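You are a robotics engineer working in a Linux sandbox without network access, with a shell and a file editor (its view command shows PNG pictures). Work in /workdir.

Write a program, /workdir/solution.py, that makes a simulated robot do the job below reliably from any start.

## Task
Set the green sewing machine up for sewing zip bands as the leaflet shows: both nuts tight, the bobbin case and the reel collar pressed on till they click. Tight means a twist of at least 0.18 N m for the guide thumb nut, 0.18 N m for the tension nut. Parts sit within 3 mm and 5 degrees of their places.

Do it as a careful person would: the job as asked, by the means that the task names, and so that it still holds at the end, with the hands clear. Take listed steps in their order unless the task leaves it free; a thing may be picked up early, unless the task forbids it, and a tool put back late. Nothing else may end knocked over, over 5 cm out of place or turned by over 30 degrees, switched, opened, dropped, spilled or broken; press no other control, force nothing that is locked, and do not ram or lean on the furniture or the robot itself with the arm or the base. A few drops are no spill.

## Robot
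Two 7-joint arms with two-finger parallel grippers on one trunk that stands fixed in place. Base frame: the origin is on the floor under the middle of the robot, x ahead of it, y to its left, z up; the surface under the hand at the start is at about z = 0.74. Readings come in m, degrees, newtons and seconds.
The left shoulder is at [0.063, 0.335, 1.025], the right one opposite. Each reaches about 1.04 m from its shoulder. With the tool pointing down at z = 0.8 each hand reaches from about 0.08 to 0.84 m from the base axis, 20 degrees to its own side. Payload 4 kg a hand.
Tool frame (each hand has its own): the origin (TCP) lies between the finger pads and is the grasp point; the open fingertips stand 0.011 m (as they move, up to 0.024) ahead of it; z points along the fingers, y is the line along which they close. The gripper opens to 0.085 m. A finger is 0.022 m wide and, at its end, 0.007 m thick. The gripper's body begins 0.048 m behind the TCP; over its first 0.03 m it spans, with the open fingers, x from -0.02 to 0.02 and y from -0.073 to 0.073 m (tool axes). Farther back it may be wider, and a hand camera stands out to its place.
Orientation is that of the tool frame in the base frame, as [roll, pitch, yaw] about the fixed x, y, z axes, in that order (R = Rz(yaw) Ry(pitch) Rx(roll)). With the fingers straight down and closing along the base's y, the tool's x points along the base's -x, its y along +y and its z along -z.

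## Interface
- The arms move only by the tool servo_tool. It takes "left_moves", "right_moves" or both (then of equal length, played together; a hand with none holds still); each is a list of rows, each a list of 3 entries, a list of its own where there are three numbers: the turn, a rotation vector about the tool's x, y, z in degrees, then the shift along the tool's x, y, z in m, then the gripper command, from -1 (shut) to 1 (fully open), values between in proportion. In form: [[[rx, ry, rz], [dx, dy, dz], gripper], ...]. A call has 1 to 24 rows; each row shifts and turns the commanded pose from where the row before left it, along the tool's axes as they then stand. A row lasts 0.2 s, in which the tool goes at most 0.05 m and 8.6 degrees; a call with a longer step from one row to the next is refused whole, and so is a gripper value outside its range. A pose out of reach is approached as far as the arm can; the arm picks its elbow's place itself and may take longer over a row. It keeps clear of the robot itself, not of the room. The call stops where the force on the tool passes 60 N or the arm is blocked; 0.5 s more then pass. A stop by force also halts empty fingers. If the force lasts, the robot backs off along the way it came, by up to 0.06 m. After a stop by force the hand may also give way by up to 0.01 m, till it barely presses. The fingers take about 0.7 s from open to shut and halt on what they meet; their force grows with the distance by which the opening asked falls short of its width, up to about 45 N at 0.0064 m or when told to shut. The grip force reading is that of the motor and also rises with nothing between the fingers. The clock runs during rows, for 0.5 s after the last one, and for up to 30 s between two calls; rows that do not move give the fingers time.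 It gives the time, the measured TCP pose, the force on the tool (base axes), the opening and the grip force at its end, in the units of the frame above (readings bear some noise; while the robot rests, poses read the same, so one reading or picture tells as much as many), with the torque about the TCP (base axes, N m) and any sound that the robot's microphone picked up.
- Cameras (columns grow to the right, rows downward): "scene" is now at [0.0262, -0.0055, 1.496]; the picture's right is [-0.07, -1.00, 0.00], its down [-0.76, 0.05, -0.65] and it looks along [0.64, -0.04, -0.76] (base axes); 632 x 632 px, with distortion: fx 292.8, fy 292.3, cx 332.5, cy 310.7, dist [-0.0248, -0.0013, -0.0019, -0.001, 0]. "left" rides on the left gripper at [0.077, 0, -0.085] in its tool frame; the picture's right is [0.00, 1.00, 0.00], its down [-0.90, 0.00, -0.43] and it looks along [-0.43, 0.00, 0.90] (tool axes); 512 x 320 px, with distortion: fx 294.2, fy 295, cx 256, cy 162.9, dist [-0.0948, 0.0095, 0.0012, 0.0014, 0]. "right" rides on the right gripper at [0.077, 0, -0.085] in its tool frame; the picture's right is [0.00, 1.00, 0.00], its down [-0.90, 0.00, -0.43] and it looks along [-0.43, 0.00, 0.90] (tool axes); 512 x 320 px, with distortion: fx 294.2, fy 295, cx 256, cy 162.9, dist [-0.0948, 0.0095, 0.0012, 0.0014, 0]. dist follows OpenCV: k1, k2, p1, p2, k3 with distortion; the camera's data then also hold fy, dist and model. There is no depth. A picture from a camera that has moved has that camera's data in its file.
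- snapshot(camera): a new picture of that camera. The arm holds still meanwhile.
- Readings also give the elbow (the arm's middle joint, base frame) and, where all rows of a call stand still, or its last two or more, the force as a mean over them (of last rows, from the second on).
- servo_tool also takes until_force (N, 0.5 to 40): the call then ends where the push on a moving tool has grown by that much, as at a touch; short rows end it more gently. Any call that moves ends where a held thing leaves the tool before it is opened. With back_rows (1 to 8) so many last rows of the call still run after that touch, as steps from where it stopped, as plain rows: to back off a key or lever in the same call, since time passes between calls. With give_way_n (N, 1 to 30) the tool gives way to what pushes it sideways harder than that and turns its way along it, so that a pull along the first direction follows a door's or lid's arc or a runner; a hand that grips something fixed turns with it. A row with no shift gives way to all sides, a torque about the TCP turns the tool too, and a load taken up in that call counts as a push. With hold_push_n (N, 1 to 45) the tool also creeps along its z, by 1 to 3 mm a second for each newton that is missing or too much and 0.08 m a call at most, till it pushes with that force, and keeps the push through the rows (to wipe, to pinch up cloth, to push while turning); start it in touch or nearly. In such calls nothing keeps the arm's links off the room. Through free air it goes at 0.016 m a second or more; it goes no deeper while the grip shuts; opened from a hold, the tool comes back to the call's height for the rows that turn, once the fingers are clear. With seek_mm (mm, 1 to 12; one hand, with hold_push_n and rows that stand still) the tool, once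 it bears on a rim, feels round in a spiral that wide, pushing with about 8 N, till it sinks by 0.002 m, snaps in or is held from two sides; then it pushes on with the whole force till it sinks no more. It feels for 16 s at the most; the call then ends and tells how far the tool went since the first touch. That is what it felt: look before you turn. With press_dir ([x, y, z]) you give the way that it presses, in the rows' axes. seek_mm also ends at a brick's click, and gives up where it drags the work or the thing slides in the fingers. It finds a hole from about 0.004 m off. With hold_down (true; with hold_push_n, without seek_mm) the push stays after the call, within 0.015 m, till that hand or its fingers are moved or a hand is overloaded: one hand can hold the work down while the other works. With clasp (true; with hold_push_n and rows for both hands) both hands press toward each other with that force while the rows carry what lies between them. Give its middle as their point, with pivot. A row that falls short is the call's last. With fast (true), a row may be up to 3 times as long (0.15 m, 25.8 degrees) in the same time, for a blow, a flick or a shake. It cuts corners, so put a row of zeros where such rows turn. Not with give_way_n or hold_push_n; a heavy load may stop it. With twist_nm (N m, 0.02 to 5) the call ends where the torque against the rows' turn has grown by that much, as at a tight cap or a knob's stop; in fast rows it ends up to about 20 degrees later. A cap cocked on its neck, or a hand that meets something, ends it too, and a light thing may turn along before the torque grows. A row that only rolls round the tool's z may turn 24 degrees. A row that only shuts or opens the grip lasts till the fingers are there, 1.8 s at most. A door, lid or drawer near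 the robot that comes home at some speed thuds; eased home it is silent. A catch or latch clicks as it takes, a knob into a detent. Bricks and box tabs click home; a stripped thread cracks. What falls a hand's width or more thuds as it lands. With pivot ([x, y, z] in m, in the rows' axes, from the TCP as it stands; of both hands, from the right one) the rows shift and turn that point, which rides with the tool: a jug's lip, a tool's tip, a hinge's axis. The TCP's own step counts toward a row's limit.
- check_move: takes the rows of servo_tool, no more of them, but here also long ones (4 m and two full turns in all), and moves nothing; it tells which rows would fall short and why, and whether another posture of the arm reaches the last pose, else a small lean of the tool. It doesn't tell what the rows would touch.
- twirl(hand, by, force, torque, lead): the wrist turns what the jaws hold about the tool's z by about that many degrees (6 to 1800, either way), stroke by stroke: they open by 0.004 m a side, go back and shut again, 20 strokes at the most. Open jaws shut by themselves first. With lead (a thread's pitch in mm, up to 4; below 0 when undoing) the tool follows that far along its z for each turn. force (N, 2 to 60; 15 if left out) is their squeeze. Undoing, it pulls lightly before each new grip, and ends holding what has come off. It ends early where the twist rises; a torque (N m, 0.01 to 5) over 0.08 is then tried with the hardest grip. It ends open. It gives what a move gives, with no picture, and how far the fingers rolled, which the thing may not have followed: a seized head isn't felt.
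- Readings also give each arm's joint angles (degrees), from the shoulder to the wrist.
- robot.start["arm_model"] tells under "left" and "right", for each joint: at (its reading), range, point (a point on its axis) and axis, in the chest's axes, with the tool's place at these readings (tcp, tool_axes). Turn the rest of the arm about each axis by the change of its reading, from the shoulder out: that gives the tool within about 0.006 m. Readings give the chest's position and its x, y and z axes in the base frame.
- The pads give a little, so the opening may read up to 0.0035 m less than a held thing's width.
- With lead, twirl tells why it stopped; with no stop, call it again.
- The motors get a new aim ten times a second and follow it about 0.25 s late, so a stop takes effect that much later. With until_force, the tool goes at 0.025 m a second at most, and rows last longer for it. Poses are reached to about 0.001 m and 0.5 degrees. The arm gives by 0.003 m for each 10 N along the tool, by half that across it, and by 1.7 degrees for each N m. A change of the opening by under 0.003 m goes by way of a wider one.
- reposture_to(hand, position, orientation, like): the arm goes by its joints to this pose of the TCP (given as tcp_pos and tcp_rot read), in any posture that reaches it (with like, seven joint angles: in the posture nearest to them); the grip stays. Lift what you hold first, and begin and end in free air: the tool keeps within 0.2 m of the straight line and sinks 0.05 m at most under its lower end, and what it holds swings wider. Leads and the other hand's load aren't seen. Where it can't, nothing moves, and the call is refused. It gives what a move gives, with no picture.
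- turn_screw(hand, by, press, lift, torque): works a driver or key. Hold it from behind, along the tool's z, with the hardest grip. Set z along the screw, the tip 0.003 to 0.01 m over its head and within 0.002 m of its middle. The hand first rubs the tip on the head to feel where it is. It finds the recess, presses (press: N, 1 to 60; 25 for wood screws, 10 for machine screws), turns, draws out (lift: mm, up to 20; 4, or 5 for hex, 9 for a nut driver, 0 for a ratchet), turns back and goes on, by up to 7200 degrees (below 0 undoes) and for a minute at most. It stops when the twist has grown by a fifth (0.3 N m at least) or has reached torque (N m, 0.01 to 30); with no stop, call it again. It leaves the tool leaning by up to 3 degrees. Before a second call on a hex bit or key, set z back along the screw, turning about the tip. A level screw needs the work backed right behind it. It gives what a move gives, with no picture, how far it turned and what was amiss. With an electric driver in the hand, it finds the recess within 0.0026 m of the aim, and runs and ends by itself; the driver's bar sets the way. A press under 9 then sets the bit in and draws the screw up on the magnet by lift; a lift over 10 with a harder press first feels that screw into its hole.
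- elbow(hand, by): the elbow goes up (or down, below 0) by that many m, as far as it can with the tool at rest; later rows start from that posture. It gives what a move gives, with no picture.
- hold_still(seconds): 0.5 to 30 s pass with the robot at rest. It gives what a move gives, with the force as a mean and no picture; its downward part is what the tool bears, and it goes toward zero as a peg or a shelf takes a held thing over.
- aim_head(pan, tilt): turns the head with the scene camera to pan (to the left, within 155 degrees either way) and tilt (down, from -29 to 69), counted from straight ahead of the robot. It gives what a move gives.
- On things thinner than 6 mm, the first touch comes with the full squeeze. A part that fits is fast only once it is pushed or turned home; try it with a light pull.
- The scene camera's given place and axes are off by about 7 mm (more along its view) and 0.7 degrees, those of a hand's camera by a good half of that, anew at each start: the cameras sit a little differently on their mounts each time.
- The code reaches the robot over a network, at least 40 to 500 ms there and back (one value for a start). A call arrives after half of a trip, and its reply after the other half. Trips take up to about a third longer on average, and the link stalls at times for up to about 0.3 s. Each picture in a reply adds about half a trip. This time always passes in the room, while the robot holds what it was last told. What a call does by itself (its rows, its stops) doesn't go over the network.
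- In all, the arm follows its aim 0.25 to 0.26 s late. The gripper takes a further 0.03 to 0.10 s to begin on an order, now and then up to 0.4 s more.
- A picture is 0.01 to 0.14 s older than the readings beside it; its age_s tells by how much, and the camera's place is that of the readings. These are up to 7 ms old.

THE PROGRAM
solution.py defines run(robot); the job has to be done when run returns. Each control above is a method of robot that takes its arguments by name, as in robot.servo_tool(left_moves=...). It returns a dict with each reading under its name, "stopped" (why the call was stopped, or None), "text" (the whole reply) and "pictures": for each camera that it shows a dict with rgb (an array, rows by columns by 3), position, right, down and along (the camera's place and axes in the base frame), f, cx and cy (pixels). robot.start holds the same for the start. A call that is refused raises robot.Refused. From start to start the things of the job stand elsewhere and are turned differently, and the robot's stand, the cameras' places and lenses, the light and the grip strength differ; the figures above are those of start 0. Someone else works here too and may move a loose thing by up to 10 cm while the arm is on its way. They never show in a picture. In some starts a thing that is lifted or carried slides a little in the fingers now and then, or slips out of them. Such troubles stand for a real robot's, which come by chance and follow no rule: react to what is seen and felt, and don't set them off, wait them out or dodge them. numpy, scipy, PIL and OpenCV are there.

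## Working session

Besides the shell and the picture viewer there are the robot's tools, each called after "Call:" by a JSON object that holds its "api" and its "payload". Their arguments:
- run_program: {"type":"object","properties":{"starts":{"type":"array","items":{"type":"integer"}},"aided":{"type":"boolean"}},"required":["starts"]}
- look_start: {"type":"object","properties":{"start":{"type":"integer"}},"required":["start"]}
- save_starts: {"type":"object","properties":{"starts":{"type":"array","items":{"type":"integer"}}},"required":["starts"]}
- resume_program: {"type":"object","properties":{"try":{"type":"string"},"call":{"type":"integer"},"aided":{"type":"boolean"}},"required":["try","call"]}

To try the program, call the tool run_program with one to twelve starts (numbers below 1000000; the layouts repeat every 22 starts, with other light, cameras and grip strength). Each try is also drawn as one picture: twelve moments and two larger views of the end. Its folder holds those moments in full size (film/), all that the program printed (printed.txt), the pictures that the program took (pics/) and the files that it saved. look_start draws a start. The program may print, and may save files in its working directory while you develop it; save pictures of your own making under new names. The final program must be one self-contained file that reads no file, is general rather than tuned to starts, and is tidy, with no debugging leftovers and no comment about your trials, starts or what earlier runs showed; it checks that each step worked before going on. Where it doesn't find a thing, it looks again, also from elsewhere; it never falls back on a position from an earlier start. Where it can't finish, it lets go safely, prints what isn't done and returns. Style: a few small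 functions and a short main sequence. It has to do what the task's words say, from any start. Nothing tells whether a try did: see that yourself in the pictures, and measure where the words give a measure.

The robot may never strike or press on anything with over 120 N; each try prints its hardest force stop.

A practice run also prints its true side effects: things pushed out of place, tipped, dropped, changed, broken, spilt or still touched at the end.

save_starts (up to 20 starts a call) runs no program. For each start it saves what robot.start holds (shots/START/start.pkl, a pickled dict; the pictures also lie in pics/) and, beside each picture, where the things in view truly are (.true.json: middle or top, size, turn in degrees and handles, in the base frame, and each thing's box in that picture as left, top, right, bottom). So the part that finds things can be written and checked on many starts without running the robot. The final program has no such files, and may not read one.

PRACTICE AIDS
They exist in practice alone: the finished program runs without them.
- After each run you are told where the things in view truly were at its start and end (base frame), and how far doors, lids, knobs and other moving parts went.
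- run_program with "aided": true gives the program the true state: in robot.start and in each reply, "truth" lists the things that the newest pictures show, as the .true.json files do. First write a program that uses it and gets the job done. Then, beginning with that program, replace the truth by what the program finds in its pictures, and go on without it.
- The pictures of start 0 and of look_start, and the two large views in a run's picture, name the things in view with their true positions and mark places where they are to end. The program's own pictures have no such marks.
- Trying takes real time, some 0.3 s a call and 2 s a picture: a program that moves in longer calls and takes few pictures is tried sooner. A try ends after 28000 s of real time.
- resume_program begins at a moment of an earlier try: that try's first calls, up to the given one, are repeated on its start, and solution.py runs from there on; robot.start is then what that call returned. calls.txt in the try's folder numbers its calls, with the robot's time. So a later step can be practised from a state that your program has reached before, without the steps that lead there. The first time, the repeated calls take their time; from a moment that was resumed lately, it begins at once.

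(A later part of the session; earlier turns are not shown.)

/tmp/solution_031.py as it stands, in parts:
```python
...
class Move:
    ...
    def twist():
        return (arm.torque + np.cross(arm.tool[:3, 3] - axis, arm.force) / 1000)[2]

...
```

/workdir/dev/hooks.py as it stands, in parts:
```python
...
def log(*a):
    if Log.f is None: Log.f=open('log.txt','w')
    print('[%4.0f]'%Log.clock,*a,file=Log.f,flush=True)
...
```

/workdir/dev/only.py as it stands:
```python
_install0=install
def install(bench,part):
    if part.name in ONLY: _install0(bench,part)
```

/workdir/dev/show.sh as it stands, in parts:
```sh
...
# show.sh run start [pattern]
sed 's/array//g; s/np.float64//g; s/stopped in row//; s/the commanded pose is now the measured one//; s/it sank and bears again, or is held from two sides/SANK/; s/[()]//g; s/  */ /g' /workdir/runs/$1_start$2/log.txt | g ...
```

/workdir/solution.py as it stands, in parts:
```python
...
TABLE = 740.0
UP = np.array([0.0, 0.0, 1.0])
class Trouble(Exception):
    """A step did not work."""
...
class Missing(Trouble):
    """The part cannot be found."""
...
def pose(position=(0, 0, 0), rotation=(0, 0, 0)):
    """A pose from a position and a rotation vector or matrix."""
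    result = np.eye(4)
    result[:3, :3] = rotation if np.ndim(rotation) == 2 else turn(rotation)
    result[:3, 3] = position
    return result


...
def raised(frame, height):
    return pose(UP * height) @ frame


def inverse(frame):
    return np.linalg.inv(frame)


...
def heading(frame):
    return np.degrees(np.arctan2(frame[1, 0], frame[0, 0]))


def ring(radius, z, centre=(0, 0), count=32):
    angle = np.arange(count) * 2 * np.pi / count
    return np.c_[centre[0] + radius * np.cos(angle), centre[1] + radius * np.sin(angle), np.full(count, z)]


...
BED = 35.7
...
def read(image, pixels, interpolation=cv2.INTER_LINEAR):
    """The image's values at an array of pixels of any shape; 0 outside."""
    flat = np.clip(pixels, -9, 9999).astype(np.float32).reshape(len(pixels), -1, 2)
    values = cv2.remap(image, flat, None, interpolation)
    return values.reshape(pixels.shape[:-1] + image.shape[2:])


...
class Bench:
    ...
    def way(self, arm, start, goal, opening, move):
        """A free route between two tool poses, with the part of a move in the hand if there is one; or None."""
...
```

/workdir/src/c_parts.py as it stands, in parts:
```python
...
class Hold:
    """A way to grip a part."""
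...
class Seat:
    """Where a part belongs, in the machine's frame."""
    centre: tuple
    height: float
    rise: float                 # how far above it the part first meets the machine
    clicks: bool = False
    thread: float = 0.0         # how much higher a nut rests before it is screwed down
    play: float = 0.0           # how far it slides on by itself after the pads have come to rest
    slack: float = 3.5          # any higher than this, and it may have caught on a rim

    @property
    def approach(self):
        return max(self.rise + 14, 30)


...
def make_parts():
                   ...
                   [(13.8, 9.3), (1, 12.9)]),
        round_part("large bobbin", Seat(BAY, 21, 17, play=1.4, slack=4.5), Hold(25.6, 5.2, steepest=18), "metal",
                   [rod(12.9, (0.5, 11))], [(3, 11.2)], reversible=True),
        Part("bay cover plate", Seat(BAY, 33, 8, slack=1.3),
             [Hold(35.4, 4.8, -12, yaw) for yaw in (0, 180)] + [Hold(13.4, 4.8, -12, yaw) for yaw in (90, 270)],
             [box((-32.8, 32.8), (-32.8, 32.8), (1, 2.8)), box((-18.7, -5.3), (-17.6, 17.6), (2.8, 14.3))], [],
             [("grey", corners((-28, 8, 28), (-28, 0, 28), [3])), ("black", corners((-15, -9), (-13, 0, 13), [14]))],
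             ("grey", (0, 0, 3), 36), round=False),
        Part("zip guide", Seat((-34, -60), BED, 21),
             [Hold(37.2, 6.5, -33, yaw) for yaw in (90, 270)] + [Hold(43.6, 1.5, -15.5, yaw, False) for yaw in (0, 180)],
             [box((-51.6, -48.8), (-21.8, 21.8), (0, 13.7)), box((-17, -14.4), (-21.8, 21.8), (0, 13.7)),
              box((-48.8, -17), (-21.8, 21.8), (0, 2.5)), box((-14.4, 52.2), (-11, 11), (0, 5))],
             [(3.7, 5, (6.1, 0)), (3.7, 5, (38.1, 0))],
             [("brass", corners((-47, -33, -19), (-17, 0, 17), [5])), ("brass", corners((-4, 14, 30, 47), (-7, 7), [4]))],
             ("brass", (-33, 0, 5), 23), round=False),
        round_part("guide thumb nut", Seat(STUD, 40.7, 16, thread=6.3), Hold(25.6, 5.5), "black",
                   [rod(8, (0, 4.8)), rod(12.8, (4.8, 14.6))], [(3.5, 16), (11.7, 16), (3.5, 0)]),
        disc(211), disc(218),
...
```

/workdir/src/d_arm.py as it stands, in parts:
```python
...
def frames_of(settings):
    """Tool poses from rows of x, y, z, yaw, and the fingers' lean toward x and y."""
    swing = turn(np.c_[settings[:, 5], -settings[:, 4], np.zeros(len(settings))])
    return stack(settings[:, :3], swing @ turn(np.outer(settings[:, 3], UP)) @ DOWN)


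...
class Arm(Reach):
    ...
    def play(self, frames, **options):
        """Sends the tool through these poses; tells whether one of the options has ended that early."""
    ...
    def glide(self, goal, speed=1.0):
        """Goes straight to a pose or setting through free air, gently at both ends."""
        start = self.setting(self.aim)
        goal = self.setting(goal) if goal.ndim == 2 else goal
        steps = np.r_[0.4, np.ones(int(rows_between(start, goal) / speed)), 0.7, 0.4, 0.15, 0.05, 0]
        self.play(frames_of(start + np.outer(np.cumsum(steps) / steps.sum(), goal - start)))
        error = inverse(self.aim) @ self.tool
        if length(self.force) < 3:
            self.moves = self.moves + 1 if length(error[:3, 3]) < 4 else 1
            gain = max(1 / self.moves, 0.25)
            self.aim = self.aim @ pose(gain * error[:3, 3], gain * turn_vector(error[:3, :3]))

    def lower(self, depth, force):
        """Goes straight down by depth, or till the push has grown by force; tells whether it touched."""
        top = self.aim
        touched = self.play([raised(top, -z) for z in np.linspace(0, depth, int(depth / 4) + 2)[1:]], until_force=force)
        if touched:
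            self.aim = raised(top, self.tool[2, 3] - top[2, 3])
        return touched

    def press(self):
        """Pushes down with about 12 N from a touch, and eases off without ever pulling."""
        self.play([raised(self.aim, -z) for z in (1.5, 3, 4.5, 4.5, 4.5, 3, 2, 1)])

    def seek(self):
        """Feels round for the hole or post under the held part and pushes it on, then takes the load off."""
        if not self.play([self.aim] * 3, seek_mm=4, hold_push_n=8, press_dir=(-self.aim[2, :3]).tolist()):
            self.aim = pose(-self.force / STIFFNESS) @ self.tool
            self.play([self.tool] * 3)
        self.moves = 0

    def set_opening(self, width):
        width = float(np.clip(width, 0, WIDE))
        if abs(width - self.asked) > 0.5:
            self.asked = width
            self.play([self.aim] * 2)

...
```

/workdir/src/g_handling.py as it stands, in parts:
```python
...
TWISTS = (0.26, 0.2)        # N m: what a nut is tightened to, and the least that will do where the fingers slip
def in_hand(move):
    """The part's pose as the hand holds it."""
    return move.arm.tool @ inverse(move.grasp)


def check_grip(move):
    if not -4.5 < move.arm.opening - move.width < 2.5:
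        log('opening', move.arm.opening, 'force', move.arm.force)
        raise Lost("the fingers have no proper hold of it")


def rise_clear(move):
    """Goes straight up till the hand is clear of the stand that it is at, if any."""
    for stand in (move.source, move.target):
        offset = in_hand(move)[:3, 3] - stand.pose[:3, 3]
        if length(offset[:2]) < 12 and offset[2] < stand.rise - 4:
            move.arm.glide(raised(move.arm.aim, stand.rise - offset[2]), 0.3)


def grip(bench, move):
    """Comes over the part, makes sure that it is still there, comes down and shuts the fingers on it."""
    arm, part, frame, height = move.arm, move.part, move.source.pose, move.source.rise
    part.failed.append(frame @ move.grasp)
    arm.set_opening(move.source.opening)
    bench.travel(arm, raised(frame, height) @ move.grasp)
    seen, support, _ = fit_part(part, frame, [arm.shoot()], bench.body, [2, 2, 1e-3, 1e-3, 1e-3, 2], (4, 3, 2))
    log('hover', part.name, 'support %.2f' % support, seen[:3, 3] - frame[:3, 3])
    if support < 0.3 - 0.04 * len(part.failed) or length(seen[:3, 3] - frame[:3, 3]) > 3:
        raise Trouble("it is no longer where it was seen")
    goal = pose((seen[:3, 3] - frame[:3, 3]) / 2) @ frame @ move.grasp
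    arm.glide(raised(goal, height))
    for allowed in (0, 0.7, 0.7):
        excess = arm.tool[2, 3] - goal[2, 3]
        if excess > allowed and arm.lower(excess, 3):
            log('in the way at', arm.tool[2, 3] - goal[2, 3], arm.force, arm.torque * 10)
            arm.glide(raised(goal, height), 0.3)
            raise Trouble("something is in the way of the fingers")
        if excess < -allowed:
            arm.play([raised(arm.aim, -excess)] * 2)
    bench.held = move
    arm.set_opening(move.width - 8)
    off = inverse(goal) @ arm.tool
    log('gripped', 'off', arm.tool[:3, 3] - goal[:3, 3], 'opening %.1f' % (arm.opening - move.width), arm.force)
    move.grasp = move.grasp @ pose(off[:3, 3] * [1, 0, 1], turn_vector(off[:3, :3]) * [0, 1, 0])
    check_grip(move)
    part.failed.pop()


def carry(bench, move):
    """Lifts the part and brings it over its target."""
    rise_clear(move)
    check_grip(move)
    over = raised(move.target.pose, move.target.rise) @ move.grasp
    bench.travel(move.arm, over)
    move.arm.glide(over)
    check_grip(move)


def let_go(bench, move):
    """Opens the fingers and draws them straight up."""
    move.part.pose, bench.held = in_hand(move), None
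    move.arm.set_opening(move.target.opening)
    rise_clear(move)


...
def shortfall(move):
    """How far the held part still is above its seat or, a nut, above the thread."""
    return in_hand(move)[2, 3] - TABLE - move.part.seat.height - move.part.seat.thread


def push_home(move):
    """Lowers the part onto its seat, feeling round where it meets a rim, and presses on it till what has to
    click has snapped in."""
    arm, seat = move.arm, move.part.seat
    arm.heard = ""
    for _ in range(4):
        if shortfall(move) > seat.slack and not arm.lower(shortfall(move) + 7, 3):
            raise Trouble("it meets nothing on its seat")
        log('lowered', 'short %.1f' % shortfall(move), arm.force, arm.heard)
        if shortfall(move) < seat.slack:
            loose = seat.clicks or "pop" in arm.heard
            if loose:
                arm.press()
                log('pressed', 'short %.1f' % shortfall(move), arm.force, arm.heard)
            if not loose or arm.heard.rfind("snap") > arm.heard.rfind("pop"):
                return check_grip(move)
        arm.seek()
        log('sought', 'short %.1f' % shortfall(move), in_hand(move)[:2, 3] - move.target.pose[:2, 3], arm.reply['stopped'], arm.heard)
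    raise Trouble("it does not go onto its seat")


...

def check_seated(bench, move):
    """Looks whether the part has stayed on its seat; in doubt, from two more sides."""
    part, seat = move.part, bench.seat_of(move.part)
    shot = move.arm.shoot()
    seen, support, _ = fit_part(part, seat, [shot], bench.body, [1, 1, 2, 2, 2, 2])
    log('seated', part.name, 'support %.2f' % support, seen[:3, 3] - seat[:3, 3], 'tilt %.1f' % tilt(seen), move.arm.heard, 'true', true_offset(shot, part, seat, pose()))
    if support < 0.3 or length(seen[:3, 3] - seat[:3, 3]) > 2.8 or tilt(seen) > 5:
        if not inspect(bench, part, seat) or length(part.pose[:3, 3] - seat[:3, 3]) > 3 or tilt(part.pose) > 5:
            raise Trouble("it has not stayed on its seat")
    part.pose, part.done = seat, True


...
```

```bash
cd /workdir && for d in runs/037_start* runs/034_start*; do echo "== $d"; awk '/MOVE/{name=$4" "$5" "$6} /in hand/{ih=$0} /lowered|sought|pressed/{buf=buf"\n   "$0} /sought/{s=1} /seated|TROUBLE/{if(s){print name; print "   "substr(ih,index(ih,"true")); print substr(buf,2)}; buf="";s=0}' $d/log.txt | sed 's/the commanded pose is now the measured one//; s/the tool went//' | cut -c1-150; done | head -230
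```

```text
== runs/037_start1
fit bobbin case
   true (array([-0.3, -0.6,  0.4]), 0, None)
   [ 225] lowered short 1.7 [ 0.1  0.7 -0.3] 
   [ 227] pressed short 1.7 [ 0.8 -1.7  1. ] 
   [ 234] sought short 2.3 [-1.   0.4] stopped in row 3 (left hand): it sank and bears again, or is held from two sides;  
   [ 234] lowered short 2.3 [-1.1 -0.9  7.4] 
   [ 236] pressed short 2.2 [2.2 0.1 2.1] 
   [ 255] sought short 2.0 [-0.3  3.6] None 
   [ 255] lowered short 2.0 [-1.3  2.8  6.4] 
   [ 257] pressed short 2.0 [-0.1  2.3  6.6] 
   [ 275] sought short 2.7 [-5.2 -0.3] None 
   [ 275] lowered short 2.7 [ 7.  -4.   2.5] 
   [ 277] pressed short 2.6 [ 5.5 -3.3  4.3] 
   [ 295] sought short 2.1 [-1.1 -0.4] None 
fit bobbin case
   true (array([-0.4,  0.2, -0.1]), 1, None)
   [ 370] lowered short -0.2 [ 0.4 -0.4 -0.2] 
   [ 372] pressed short -0.2 [0.  0.  1.7] 
   [ 374] sought short -0.2 [0.4 0.3] stopped in row 3 (left hand): it sank and bears again, or is held from two sides;  
   [ 374] lowered short -0.2 [-2.2  0.7  7.3] 
   [ 377] pressed short -0.2 [-2.  -0.9  2.6] 
   [ 381] sought short 0.3 [0.6 0.1] stopped in row 3 (left hand): it sank and bears again, or is held from two sides;  
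   [ 381] lowered short 0.3 [-3.1 -0.1  7.5] 
   [ 383] pressed short -0.2 [-2.5 -0.6  2.5] 
   [ 388] sought short -0.2 [0.5 0.4] stopped in row 3 (left hand): it sank and bears again, or is held from two sides;  
   [ 388] lowered short -0.2 [-2.2 -0.4  7.4] 
   [ 390] pressed short -0.2 [-1.4  0.4  3.5] 
   [ 394] sought short 0.0 [-0.6  0.5] stopped in row 3 (left hand): it sank and bears again, or is held from two sides;  
fit bobbin case
   true (array([-0.1,  0.2, -0.1]), 1, None)
   [ 466] lowered short 0.2 [ 0.3  0.3 -0.7] 
   [ 468] pressed short 0.1 [ 0.4 -3.2  2.4] 
   [ 470] sought short 0.1 [-0.4  0.6] stopped in row 3 (left hand): it sank and bears again, or is held from two sides;  
   [ 470] lowered short 0.1 [-1.6 -1.1  6.7] 
   [ 472] pressed short 0.1 [0.8 0.4 1.5] 
   [ 474] sought short -0.0 [-0.8  0.2] stopped in row 3 (left hand): it sank and bears again, or is held from two sides;  
   [ 474] lowered short -0.0 [-1.6  0.5  6.4] 
   [ 476] pressed short 0.1 [-0.5  0.3  2.8] 
   [ 478] sought short 0.1 [-0.3 -0.1] stopped in row 3 (left hand): it sank and bears again, or is held from two sides;  
   [ 478] lowered short 0.1 [-1.8  1.   6.2] 
   [ 480] pressed short 0.1 [ 1.  -0.4  2.8] 
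   [ 484] sought short -0.1 [0.4 0.7] stopped in row 3 (left hand): it sank and bears again, or is held from two sides;  
fit zip guide
   true (array([ 1.5, -0.3,  2.7]), 1, np.float64(0.2))
   [ 773] lowered short 4.0 [ 0.4  0.4 -0.3] 
   [ 791] sought short 1.6 [-0.2  1.5] None 
   [ 791] lowered short 1.6 [ 4.1 -0.8  0.7] 
== runs/037_start11
fit zip guide
   true (array([ 0.3, -0.6, -0.3]), 0, np.float64(-0.0))
   [ 577] lowered short 18.6 [-0.3  0.1  0.6] 
   [ 597] sought short -0.4 [-0.4  1.3] None 
   [ 597] lowered short -0.4 [3.5 0.4 2.7] 
== runs/037_start13
fit zip guide
   true (array([ 0.9, -0.5,  4.8]), 2, np.float64(0.2))
   [ 410] lowered short 9.5 [ 0.1  1.7 -0.3] 
   [ 413] sought short 0.2 [0.3 0.4] stopped in row 3 (left hand): it sank and bears again, or is held from two sides;  
   [ 413] lowered short 0.2 [0.1 1.8 3.9] 
fit guide thumb
   true (array([0.7, 0.4, 0.1]), 0, None)
   [ 472] lowered short 7.4 [-0.2 -1.4  0.3] 
   [ 491] sought short -3.6 [1.5 0.1] None 
   [ 491] lowered short -3.6 [1.4 3.2 2.1] 
fit tension disc
   true (array([ 0.8, -0.1, -0.5]), 1, None)
   [ 952] lowered short 36.3 [ 1.1  0.  -0.6] 
   [ 957] sought short -0.1 [ 0.6 -0.4] stopped in row 3 (right hand): it sank and bears again, or is held from two sides;  
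   [ 957] lowered short -0.1 [-0.5  0.3  3.7] 
tension nut left
   true (array([ 0.5, -0.4,  0.5]), 0, None)
   [1072] lowered short 5.4 [-0.6  0.   1.4] 
   [1078] sought short -1.2 [0.4 0.4] stopped in row 3 (left hand): it sank and bears again, or is held from two sides;  
   [1078] lowered short -1.2 [-0.7  0.   6.7] 
cone dish right
   true (array([-0.1,  0.2,  0.4]), 0, None)
   [1346] lowered short 68.4 [-0.5 -0.4  0.3] 
   [1352] sought short -0.3 [ 0.1 -0.6] stopped in row 3 (right hand): it sank and bears again, or is held from two sides;  
   [1352] lowered short -0.3 [-0.8  0.   1.4] 
== runs/037_start14
fit bobbin case
   true (array([ 0.2, -0.4, -1. ]), 2, None)
   [ 201] lowered short -0.5 [0.5 0.4 0.6] 
   [ 203] pressed short -0.6 [0.  0.2 2.6] 
   [ 205] sought short -0.5 [ 0.3 -0. ] stopped in row 3 (left hand): it sank and bears again, or is held from two sides;  
   [ 205] lowered short -0.5 [-2.2  0.4  6.4] 
   [ 207] pressed short -0.6 [-1.  -0.2  3.4] 
   [ 209] sought short -0.4 [ 0.5 -0.1] stopped in row 3 (left hand): it sank and bears again, or is held from two sides;  
   [ 209] lowered short -0.4 [-2.   0.3  6.9] 
   [ 211] pressed short -0.4 [-0.8  0.3  2.7] 
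   [ 213] sought short -0.4 [ 0.7 -0.2] stopped in row 3 (left hand): it sank and bears again, or is held from two sides;  
   [ 213] lowered short -0.4 [-2.1 -0.2  6.6] 
   [ 215] pressed short -0.4 [-1.2  0.   3.1] 
   [ 218] sought short -0.3 [ 0.9 -0.3] stopped in row 3 (left hand): it sank and bears again, or is held from two sides;  
fit bay cover
   true (array([0.9, 0.4, 1.1]), 3, np.float64(0.1))
   [ 488] lowered short 6.0 [0.3 0.1 0.2] 
   [ 501] sought short 1.4 [-0.7 -0.8] stopped in row 3 (left hand): it sank and bears again, or is held from two sides;  
   [ 503] lowered short 1.4 [-0.3  1.   0.9] 
   [ 521] sought short 0.1 [0.  0.2] None 
   [ 521] lowered short 0.1 [ 2.5 -2.9  3.9] 
fit zip guide
   true (array([ 0.1, -0.4,  2.6]), 1, np.float64(-0.2))
   [ 601] lowered short 21.7 [-0.3 -0.6 -0.2] 
   [ 605] sought short 10.2 [ 0.3 -0.6] stopped in row 3 (right hand): it sank and bears again, or is held from two sides;  
   [ 606] lowered short 10.0 [-0.1  0.9  1.3] 
   [ 625] sought short 6.8 [-1.4  0.3] None 
   [ 626] lowered short 6.9 [3.3 1.2 1.3] 
   [ 634] sought short 6.6 [-1.   0.8] stopped in row 3 (right hand): it sank and bears again, or is held from two sides;  
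   [ 635] lowered short 6.6 [ 0.9 -0.4  0. ] 
   [ 653] sought short 5.0 [-0.7  1.1] None 
fit guide thumb
   true (array([-0.7,  0. ,  1. ]), 1, None)
   [ 862] lowered short 7.3 [-0.3 -0.6  0.7] 
   [ 864] sought short 0.2 [-1.  -0.3] stopped in row 3 (right hand): it sank and bears again, or is held from two sides;  
   [ 864] lowered short 0.2 [-2.7 -1.3  4.1] 
tension nut left
   true (array([ 0.6,  0. , -0.6]), 0, None)
   [1379] lowered short 6.3 [-0.1 -0.1  2.6] 
   [1398] sought short -1.4 [0.8 0.2] None 
   [1398] lowered short -1.4 [10.8 -5.1  3.5] 
== runs/037_start15
fit bay cover
   true (array([-0.2, -0.2,  0.1]), 0, np.float64(-0.2))
   [ 306] lowered short 2.5 [ 0.4  0.3 -1. ] 
   [ 325] sought short -1.9 [-0.2  0.1] None 
   [ 325] lowered short -1.9 [-0.3 -5.7  4.7] 
== runs/037_start17
fit bay cover
   true (array([ 0.4,  0. , -1. ]), 0, np.float64(0.0))
   [ 379] lowered short 2.6 [ 0.3  0.9 -0.2] 
   [ 398] sought short -0.8 [ 0.3 -0.5] None 
   [ 398] lowered short -0.8 [6.2 4.3 1.5] 
fit guide thumb
   true (array([ 0.6, -0.7, -0.3]), 0, None)
   [ 662] lowered short 7.5 [ 1.3 -0.6  0.5] 
   [ 682] sought short -1.2 [0.5 0.2] None 
   [ 682] lowered short -1.2 [-2.1 -7.   1.5] 
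tension disc right
   true (array([ 0.5,  0.3, -0.4]), 1, None)
   [1289] lowered short 34.1 [ 0.2  0.1 -0.5] 
   [1310] sought short -0.3 [1.3 1.2] None 
   [1310] lowered short -0.3 [ -0.1 -10.7   4.8] 
cone dish right
   true (array([ 0.2, -0.2,  0.3]), 0, None)
   [1748] lowered short 59.1 [ 2.7  0.5 -1. ] 
   [1773] sought short 0.6 [-0.4  0.7] None 
   [1773] lowered short 0.6 [ 3.9 -1.3 -0.2] 
zip reel left
   true (array([1.1, 0.3, 0.6]), 0, None)
   [1891] lowered short 29.3 [ 0.8 -1.4  0.9] 
   [1912] sought short -0.0 [1.  1.7] None 
   [1912] lowered short -0.0 [-5.  -1.4  4.3] 
== runs/037_start2
== runs/037_start3
fit bay cover
   true (array([ 1.1, -0.1,  0.7]), 4, np.float64(0.1))
   [ 424] lowered short 3.4 [-0.7  0.8 -0.9] 
   [ 434] sought short 1.1 [-0.4 -0.7] stopped in row 3 (left hand): it sank and bears again, or is held from two sides;  
   [ 434] lowered short 1.1 [-0.8  1.   6.5] 
fit guide thumb
   true (array([ 1.1,  0.6, -0.1]), 0, None)
   [ 720] lowered short 8.0 [-0.9  0.3  0.5] 
   [ 740] sought short -1.3 [1.  0.9] None 
   [ 740] lowered short -1.3 [ 1.4 -2.3  4.2] 
== runs/037_start4
fit bobbin case
   true (array([ 0.4, -0.2,  0.1]), 0, None)
   [ 190] lowered short 0.3 [1.4 0.3 1.6] 
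   [ 192] pressed short 0.5 [-0.1  0.1  1.2] 
   [ 196] sought short 0.1 [-0.5 -0.7] stopped in row 3 (left hand): it sank and bears again, or is held from two sides;  
   [ 196] lowered short 0.1 [-1.   1.3  7. ] 
   [ 198] pressed short 0.2 [-1.6  0.7  3.2] 
   [ 201] sought short 0.6 [ 0.2 -0.7] stopped in row 3 (left hand): it sank and bears again, or is held from two sides;  
   [ 201] lowered short 0.6 [-2.4  1.9  7.5] 
   [ 204] pressed short 0.2 [-1.6  1.5  2.9] 
   [ 208] sought short 0.7 [ 0.1 -0.8] stopped in row 3 (left hand): it sank and bears again, or is held from two sides;  
   [ 208] lowered short 0.7 [-2.4  1.2  7.5] 
   [ 210] pressed short 0.2 [-1.7  0.3  3.4] 
   [ 214] sought short 0.7 [ 0.2 -0.8] stopped in row 3 (left hand): it sank and bears again, or is held from two sides;  
fit bay cover
   true (array([-0.6,  0.3, -0.1]), 0, np.float64(-0.2))
   [ 494] lowered short 3.0 [-0.4  0.1  0.5] 
   [ 507] sought short -1.3 [0.3 0.3] stopped in row 3 (left hand): it sank and bears again, or is held from two sides;  
   [ 507] lowered short -1.3 [0.4 0.8 6.6] 
fit zip guide
   true (array([-0.1, -0.5, -0.4]), 0, np.float64(0.0))
   [ 566] lowered short 8.3 [-0.7 -0.2 -1.3] 
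   [ 574] sought short -0.3 [0.7 1.5] stopped in row 3 (right hand): it sank and bears again, or is held from two sides;  
   [ 574] lowered short -0.3 [-2.3  0.3  6.4] 
tension nut left
   true (array([ 0.7, -0.3, -0.2]), 0, None)
   [1157] lowered short 5.3 [-1.7  0.7 -0.4] 
   [1176] sought short -1.9 [0.2 0.3] None 
   [1176] lowered short -1.9 [-5.  -7.2  5.5] 
cone dish right
   true (array([-0.4,  0.1,  0.6]), 0, None)
   [1866] lowered short 48.7 [-1.1 -0.3 -0.7] 
   [1887] sought short -0.7 [-0.3 -0.9] None 
   [1887] lowered short -0.7 [1.8 1.7 3.8] 
== runs/037_start5
== runs/037_start8
fit zip guide
   true (array([-0.3, -0.3, -0.4]), 0, np.float64(-0.4))
   [ 484] lowered short 19.4 [ 0.3  0.  -0.3] 
   [ 493] sought short -0.3 [0.7 1. ] stopped in row 3 (right hand): it sank and bears again, or is held from two sides;  
   [ 493] lowered short -0.3 [-1.4  1.1  5.9] 
== runs/037_start9
fit zip guide
   true (array([ 0.3, -0.7,  0.2]), 0, np.float64(0.1))
   [ 468] lowered short 19.6 [-0.5 -0.1  0.4] 
   [ 473] sought short 11.1 [-0.2 -4.9] stopped in row 3 (right hand): it sank and bears again, or is held from two sides;  
   [ 475] lowered short 11.0 [-0.1 -0.3  0.9] 
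   [ 493] sought short 7.0 [-1.8  0.7] None 
   [ 494] lowered short 7.1 [ 1.6 -2.9  0.7] 
   [ 513] sought short 5.2 [-3.5  0.4] None 
   [ 514] lowered short 5.1 [ 1.5  1.7 -0.4] 
   [ 533] sought short 3.8 [-3.9  0.1] None 
== runs/034_start10
== runs/034_start12
fit bay cover
   true (array([ 0.6, -0.5,  1.4]), 5, np.float64(0.1))
   [ 342] lowered short 4.6 [ 0.2 -0.4 -0.8] 
   [ 352] sought short 1.7 [-0.5  0.2] stopped in row 3 (left hand): it sank and bears again, or is held from two sides;  
   [ 353] lowered short 1.7 [-0.7 -0.4  1.1] 
   [ 372] sought short 0.1 [-0.1 -0.5] None 
   [ 372] lowered short 0.1 [ 0.5 -3.5  3.2] 
fit zip guide
   true (array([ 0.3, -0.8, -0. ]), 0, np.float64(-0.0))
```

```bash
cd /workdir && cp -r src /tmp/src_ctx8_start && python - <<'EOF'
import re
def sub(f, a, b):
    s=open(f).read(); assert s.count(a)==1, (f, a, s.count(a)); open(f,'w').write(s.replace(a,b))
d='src/d_arm.py'; g='src/g_handling.py'; c='src/c_parts.py'
sub(d,'''        self.play(frames_of(start + np.outer(np.cumsum(steps) / steps.sum(), goal - start)))
        error =''','''        self.play(frames_of(start + np.outer(np.cumsum(steps) / steps.sum(), goal - start)))
        self.trim()

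    def trim(self):
        """Learns from where the unloaded tool has ended up how far its aim is off."""
        error =''')
sub(c,'''    slack: float = 3.5          # any higher than this, and it may have caught on a rim
''','''    slack: float = 3.5          # any higher than this, and it may have caught on a rim
    tender: float = np.inf      # any higher than this, and a firm push would prise it out of the fingers
''')
sub(c,'Seat((-34, -60), BED, 21)','Seat((-34, -60), BED, 21, tender=15)')
sub(c,'Hold(37.2, 6.5, -33, yaw)','Hold(37.2, 6.5, -33.6, yaw)')
sub(g,'''    for allowed in (0, 0.7, 0.7):
        excess = arm.tool[2, 3] - goal[2, 3]
        if excess > allowed and arm.lower(excess, 3):
            log('in the way at', arm.tool[2, 3] - goal[2, 3], arm.force, arm.torque * 10)
            arm.glide(raised(goal, height), 0.3)
            raise Trouble("something is in the way of the fingers")
        if excess < -allowed:
            arm.play([raised(arm.aim, -excess)] * 2)
''','''    if not come_down(arm, goal[2, 3]):
        arm.glide(raised(goal, height), 0.3)
        raise Trouble("something is in the way of the fingers")
''')
sub(g,'''def grip(bench, move):''','''def come_down(arm, height):
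    """Lowers the open fingers to a height; gives up at the second touch on the way."""
    touches = 0
    for _ in range(4):
        excess = arm.tool[2, 3] - height
        if excess > 0.7:
            t = arm.lower(excess, 3)
            touches += t
            if t: log('in the way at', arm.tool[2, 3] - height, arm.force, arm.torque * 10)
        elif excess < -0.7:
            arm.play([raised(arm.aim, -excess)] * 2)
        if touches > 1:
            return False
    return True


def grip(bench, move):''')
sub(g,'''    """Lifts the part and brings it over its target."""
    rise_clear(move)
''','''    """Lifts the part and brings it over its target."""
    if move.arm.lower(-12, 15):
        let_go(bench, move)
        raise Trouble("it is caught on something")
    rise_clear(move)
''')
sub(d,'int(depth / 4) + 2','int(abs(depth) / 4) + 2')
sub(d,'"""Goes straight down by depth, or till','"""Goes straight down by depth (up, below 0), or till')
s=open(g).read()
a=s.index('def push_home(move):'); b=s.index('def check_seated')
s=s[:a]+'''def dab_round(move):
    """Feels round for the post with light dabs, till the part sinks onto it."""
    arm, start = move.arm, move.arm.aim
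    for offset in np.vstack([ring(1.2, 2.5, count=5), ring(2.4, 2.5, count=9)]):
        arm.play([raised(arm.aim, 2.5)] + [pose(offset) @ start] * 2)
        t = arm.lower(8, 3)
        log('dab', offset, t, 'short %.1f' % shortfall(move))
        if not t:
            return
    raise Trouble("it does not find its post")


def sink(move):
    """Lowers the part gently, and then firmly past a taper; tells whether it has come down to its seat."""
    seat = move.part.seat
    for force in (3, 3, 8):
        if shortfall(move) < seat.slack:
            break
        if not move.arm.lower(shortfall(move) + 7, force):
            raise Trouble("it meets nothing on its seat")
        log('lowered', force, 'short %.1f' % shortfall(move), move.arm.force, move.arm.heard)
        if shortfall(move) > seat.tender:
            dab_round(move)
    return shortfall(move) < seat.slack


def push_home(move):
    """Brings the part down onto its seat, feeling round where it meets a rim, and presses on it till what has to
    click has snapped in."""
    arm, seat = move.arm, move.part.seat
    arm.heard = ""
    for _ in range(4):
        if sink(move):
            loose = seat.clicks or "pop" in arm.heard
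            if loose:
                arm.press()
                log('pressed', 'short %.1f' % shortfall(move), arm.force, arm.heard)
            if not loose or arm.heard.rfind("snap") > arm.heard.rfind("pop"):
                return check_grip(move)
        arm.seek()
        log('sought', 'short %.1f' % shortfall(move), in_hand(move)[:2, 3] - move.target.pose[:2, 3], arm.reply['stopped'], arm.heard)
    raise Trouble("it does not go onto its seat")


def tighten(move):
    """Screws the nut down stroke by stroke till it bears the twist."""
    arm, seat, axis, stroke = move.arm, move.part.seat, move.target.pose[:3, 3], move.target.stroke
    above = axis[2] - TABLE - seat.height
    turns = np.clip(above, 0, seat.thread) if move.source is move.target else seat.thread
    start, turned, twists = raised(move.target.pose, turns - above) @ move.grasp, 0.0, []

    def tight():
        return sum(twists[-4:]) / 4 >= max(TWISTS[0] - 0.001 * len(twists), TWISTS[1])

    def swung(angle, total):
        return pose(axis - UP * min(total / 360, turns), [0, 0, -angle]) @ pose(-axis) @ start

    def swing(first, last, **options):
        angles = np.linspace(first, last, int(abs(last - first) / 8) + 2)[1:]
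        return arm.play([swung(angle, turned + angle * (last > first)) for angle in angles], **options)

    def go_back(angle):
        arm.set_opening(move.target.opening)
        swing(angle, 0)
        arm.trim()
        swing(0, 0)

    def nip_up(angle):
        """Turns on in small steps with the hardest grip; gives the angle reached."""
        arm.set_opening(move.width - 12)
        last = min(stroke, angle + 50)
        while angle < last and not tight():
            swing(angle, angle + 2.5)
            angle += 2.5
            twists.append((arm.torque + np.cross(arm.tool[:3, 3] - axis, arm.force) / 1000)[2])
        log('twists', np.round(np.multiply(twists[-20:], 100)).astype(int), len(twists), 'at %.0f' % (turned + angle), arm.heard)
        return angle

    go_back(0)
    while not tight():
        if turned > 360 * (seat.thread + 3):
            raise Trouble("it does not get tight")
        arm.set_opening(move.width - (4 if turned + stroke < 360 * (turns - 0.4) else 12))
        check_grip(move)
        angle = stroke
        if sum(twists[-4:]) / 4 > 0.1:
            angle = nip_up(0)
        elif swing(0, stroke, twist_nm=0.1):
            angle = nip_up((heading(start @ inverse(arm.tool)) + 20) % 360 - 20)
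        turned += angle
        go_back(angle)
    if turned < 360 * (turns - 2.5):
        raise Trouble("it binds before it is screwed down")


'''+s[b:]
open(g,'w').write(s)
EOF
cat > /tmp/o.py <<'EOF'
ONLY=['zip guide']
_nm=next_move; NM=[0]
def next_move(bench,part):
    NM[0]+=1
    if NM[0]>5: raise Missing('test limit')
    return _nm(bench,part)
EOF
python dev/build.py dev/hooks.py dev/only.py /tmp/o.py && python -c "import ast;ast.parse(open('solution.py').read())"
```

```text
(no output)
```

Call:
{"api": "run_program", "payload": {"starts": [2,9,14], "aided": true}}

```text
start 2: the program ran to its end; ended at 454 s after 247 calls; force stops 0; side effects: none; picture: runs/039_start2/film.png
truly, at the start (base frame, m): large bobbin middle [0.577, 0.415, 0.761], turned -90.0 degrees; bay cover plate middle [0.468, 0.425, 0.747], turned 3.0 degrees; zip guide middle [0.622, -0.21, 0.757], turned -151.0 degrees; tension disc middle [0.488, -0.329, 0.759], turned -98.0 degrees; tension disc middle [0.479, -0.397, 0.759], turned -98.0 degrees; tension spring middle [0.59, 0.482, 0.749], turned 46.0 degrees; cone dish middle [0.626, -0.353, 0.761], turned -98.0 degrees; small thread cone middle [0.488, -0.177, 0.791], turned -130.0 degrees; zip reel middle [0.71, 0.524, 0.755], turned -20.0 degrees; bobbin case middle [0.516, 0.027, 0.746], turned 30.0 degrees; tension nut middle [0.498, 0.327, 0.748], turned 108.0 degrees
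truly, at the end (base frame, m): large bobbin middle [0.577, 0.415, 0.761], turned -90.0 degrees; bay cover plate middle [0.468, 0.425, 0.747], turned 3.0 degrees; zip guide middle [0.623, -0.212, 0.757], turned -152.0 degrees; tension disc middle [0.488, -0.329, 0.759], turned -98.0 degrees; tension disc middle [0.479, -0.397, 0.759], turned -98.0 degrees; tension spring middle [0.59, 0.482, 0.749], turned 46.0 degrees; cone dish middle [0.626, -0.353, 0.761], turned -98.0 degrees; small thread cone middle [0.488, -0.177, 0.791], turned -130.0 degrees; zip reel middle [0.71, 0.524, 0.755], turned -20.0 degrees; bobbin case middle [0.516, 0.027, 0.746], turned 30.0 degrees; guide thumb nut middle [0.791, -0.001, 0.748], turned 44.0 degrees; tension nut middle [0.498, 0.327, 0.748], turned 108.0 degrees; reel collar middle [0.794, 0.089, 0.746], turned -169.0 degrees; scrap tray middle [0.617, 0.67, 0.752], turned -90.0 degrees; parts block middle [0.553, -0.373, 0.748], turned -98.0 degrees; folded yellow t-shirt middle [0.489, -0.875, 0.771], turned -89.0 degrees
Stopped: test limit. Not done: bobbin case, large bobbin, bay cover plate, zip guide, guide thumb nut, tension disc, tension disc, tension spring, tension nut, cone dish, small thread cone, zip reel, reel collar

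start 9: the program ran to its end; ended at 314 s after 135 calls; force stops 0; side effects: none; picture: runs/039_start9/film.png
truly, at the start (base frame, m): large bobbin middle [0.491, 0.424, 0.761], turned -83.0 degrees; bay cover plate middle [0.73, 0.347, 0.747], turned 92.0 degrees; tension disc middle [0.527, -0.307, 0.759], turned -90.0 degrees; tension disc middle [0.527, -0.375, 0.759], turned -90.0 degrees; tension spring middle [0.453, 0.233, 0.749], turned -108.0 degrees; cone dish middle [0.667, -0.312, 0.761], turned -90.0 degrees; small thread cone middle [0.536, -0.493, 0.791], turned 33.0 degrees; zip reel middle [0.763, 0.079, 0.755], turned -10.0 degrees; bobbin case middle [0.505, 0.305, 0.746], turned 148.0 degrees; guide thumb nut middle [0.405, -0.306, 0.748], turned -18.0 degrees; tension nut middle [0.729, 0.183, 0.748], turned -103.0 degrees; reel collar middle [0.593, 0.424, 0.754], turned 172.0 degrees
truly, at the end (base frame, m): large bobbin middle [0.491, 0.424, 0.761], turned -83.0 degrees; bay cover plate middle [0.73, 0.347, 0.747], turned 92.0 degrees; zip guide middle [0.527, 0.055, 0.783], turned -90.0 degrees; tension disc middle [0.527, -0.307, 0.759], turned -90.0 degrees; tension disc middle [0.527, -0.375, 0.759], turned -90.0 degrees; tension spring middle [0.453, 0.233, 0.749], turned -108.0 degrees; cone dish middle [0.667, -0.312, 0.761], turned -90.0 degrees; small thread cone middle [0.536, -0.493, 0.791], turned 33.0 degrees; zip reel middle [0.763, 0.079, 0.755], turned -10.0 degrees; bobbin case middle [0.505, 0.305, 0.746], turned 148.0 degrees; guide thumb nut middle [0.405, -0.306, 0.748], turned -18.0 degrees; tension nut middle [0.729, 0.183, 0.748], turned -103.0 degrees; reel collar middle [0.593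, 0.424, 0.754], turned 172.0 degrees; scrap tray middle [0.567, 0.67, 0.752], turned -90.0 degrees; parts block middle [0.564, 0.4, 0.748], turned -83.0 degrees; folded yellow t-shirt middle [0.439, -0.875, 0.771], turned -89.0 degrees

start 14: the program ran to its end; ended at 335 s after 146 calls; force stops 0; side effects: none; picture: runs/039_start14/film.png
truly, at the start (base frame, m): large bobbin middle [0.537, 0.463, 0.761], turned -94.0 degrees; bay cover plate middle [0.718, 0.411, 0.754], turned -83.0 degrees; tension disc middle [0.595, -0.264, 0.759], turned -107.0 degrees; tension disc middle [0.574, -0.329, 0.759], turned -107.0 degrees; tension spring middle [0.756, 0.312, 0.749], turned -112.0 degrees; cone dish middle [0.727, -0.311, 0.761], turned -107.0 degrees; small thread cone middle [0.805, 0.056, 0.791], turned 99.0 degrees; zip reel middle [0.605, 0.548, 0.755], turned -91.0 degrees; bobbin case middle [0.632, 0.444, 0.754], turned -82.0 degrees; guide thumb nut middle [0.376, -0.253, 0.748], turned 104.0 degrees; tension nut middle [0.625, 0.273, 0.758], turned 171.0 degrees; reel collar middle [0.413, 0.431, 0.746], turned 169.0 degrees
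truly, at the end (base frame, m): large bobbin middle [0.537, 0.463, 0.761], turned -94.0 degrees; bay cover plate middle [0.718, 0.411, 0.754], turned -83.0 degrees; zip guide middle [0.526, 0.104, 0.783], turned -90.0 degrees; tension disc middle [0.595, -0.264, 0.759], turned -107.0 degrees; tension disc middle [0.574, -0.329, 0.759], turned -107.0 degrees; tension spring middle [0.756, 0.312, 0.749], turned -112.0 degrees; cone dish middle [0.727, -0.311, 0.761], turned -107.0 degrees; small thread cone middle [0.805, 0.056, 0.791], turned 99.0 degrees; zip reel middle [0.605, 0.548, 0.755], turned -91.0 degrees; bobbin case middle [0.632, 0.444, 0.754], turned -82.0 degrees; guide thumb nut middle [0.376, -0.253, 0.748], turned 104.0 degrees; tension nut middle [0.625, 0.273, 0.758], turned 171.0 degrees; reel collar middle [0.413, 0.431, 0.746], turned 169.0 degrees; scrap tray middle [0.567, 0.72, 0.752], turned -90.0 degrees; folded yellow t-shirt middle [0.439, -0.825, 0.771], turned -89.0 degrees; parts block middle [0.604, 0.425, 0.748], turned -94.0 degrees
```

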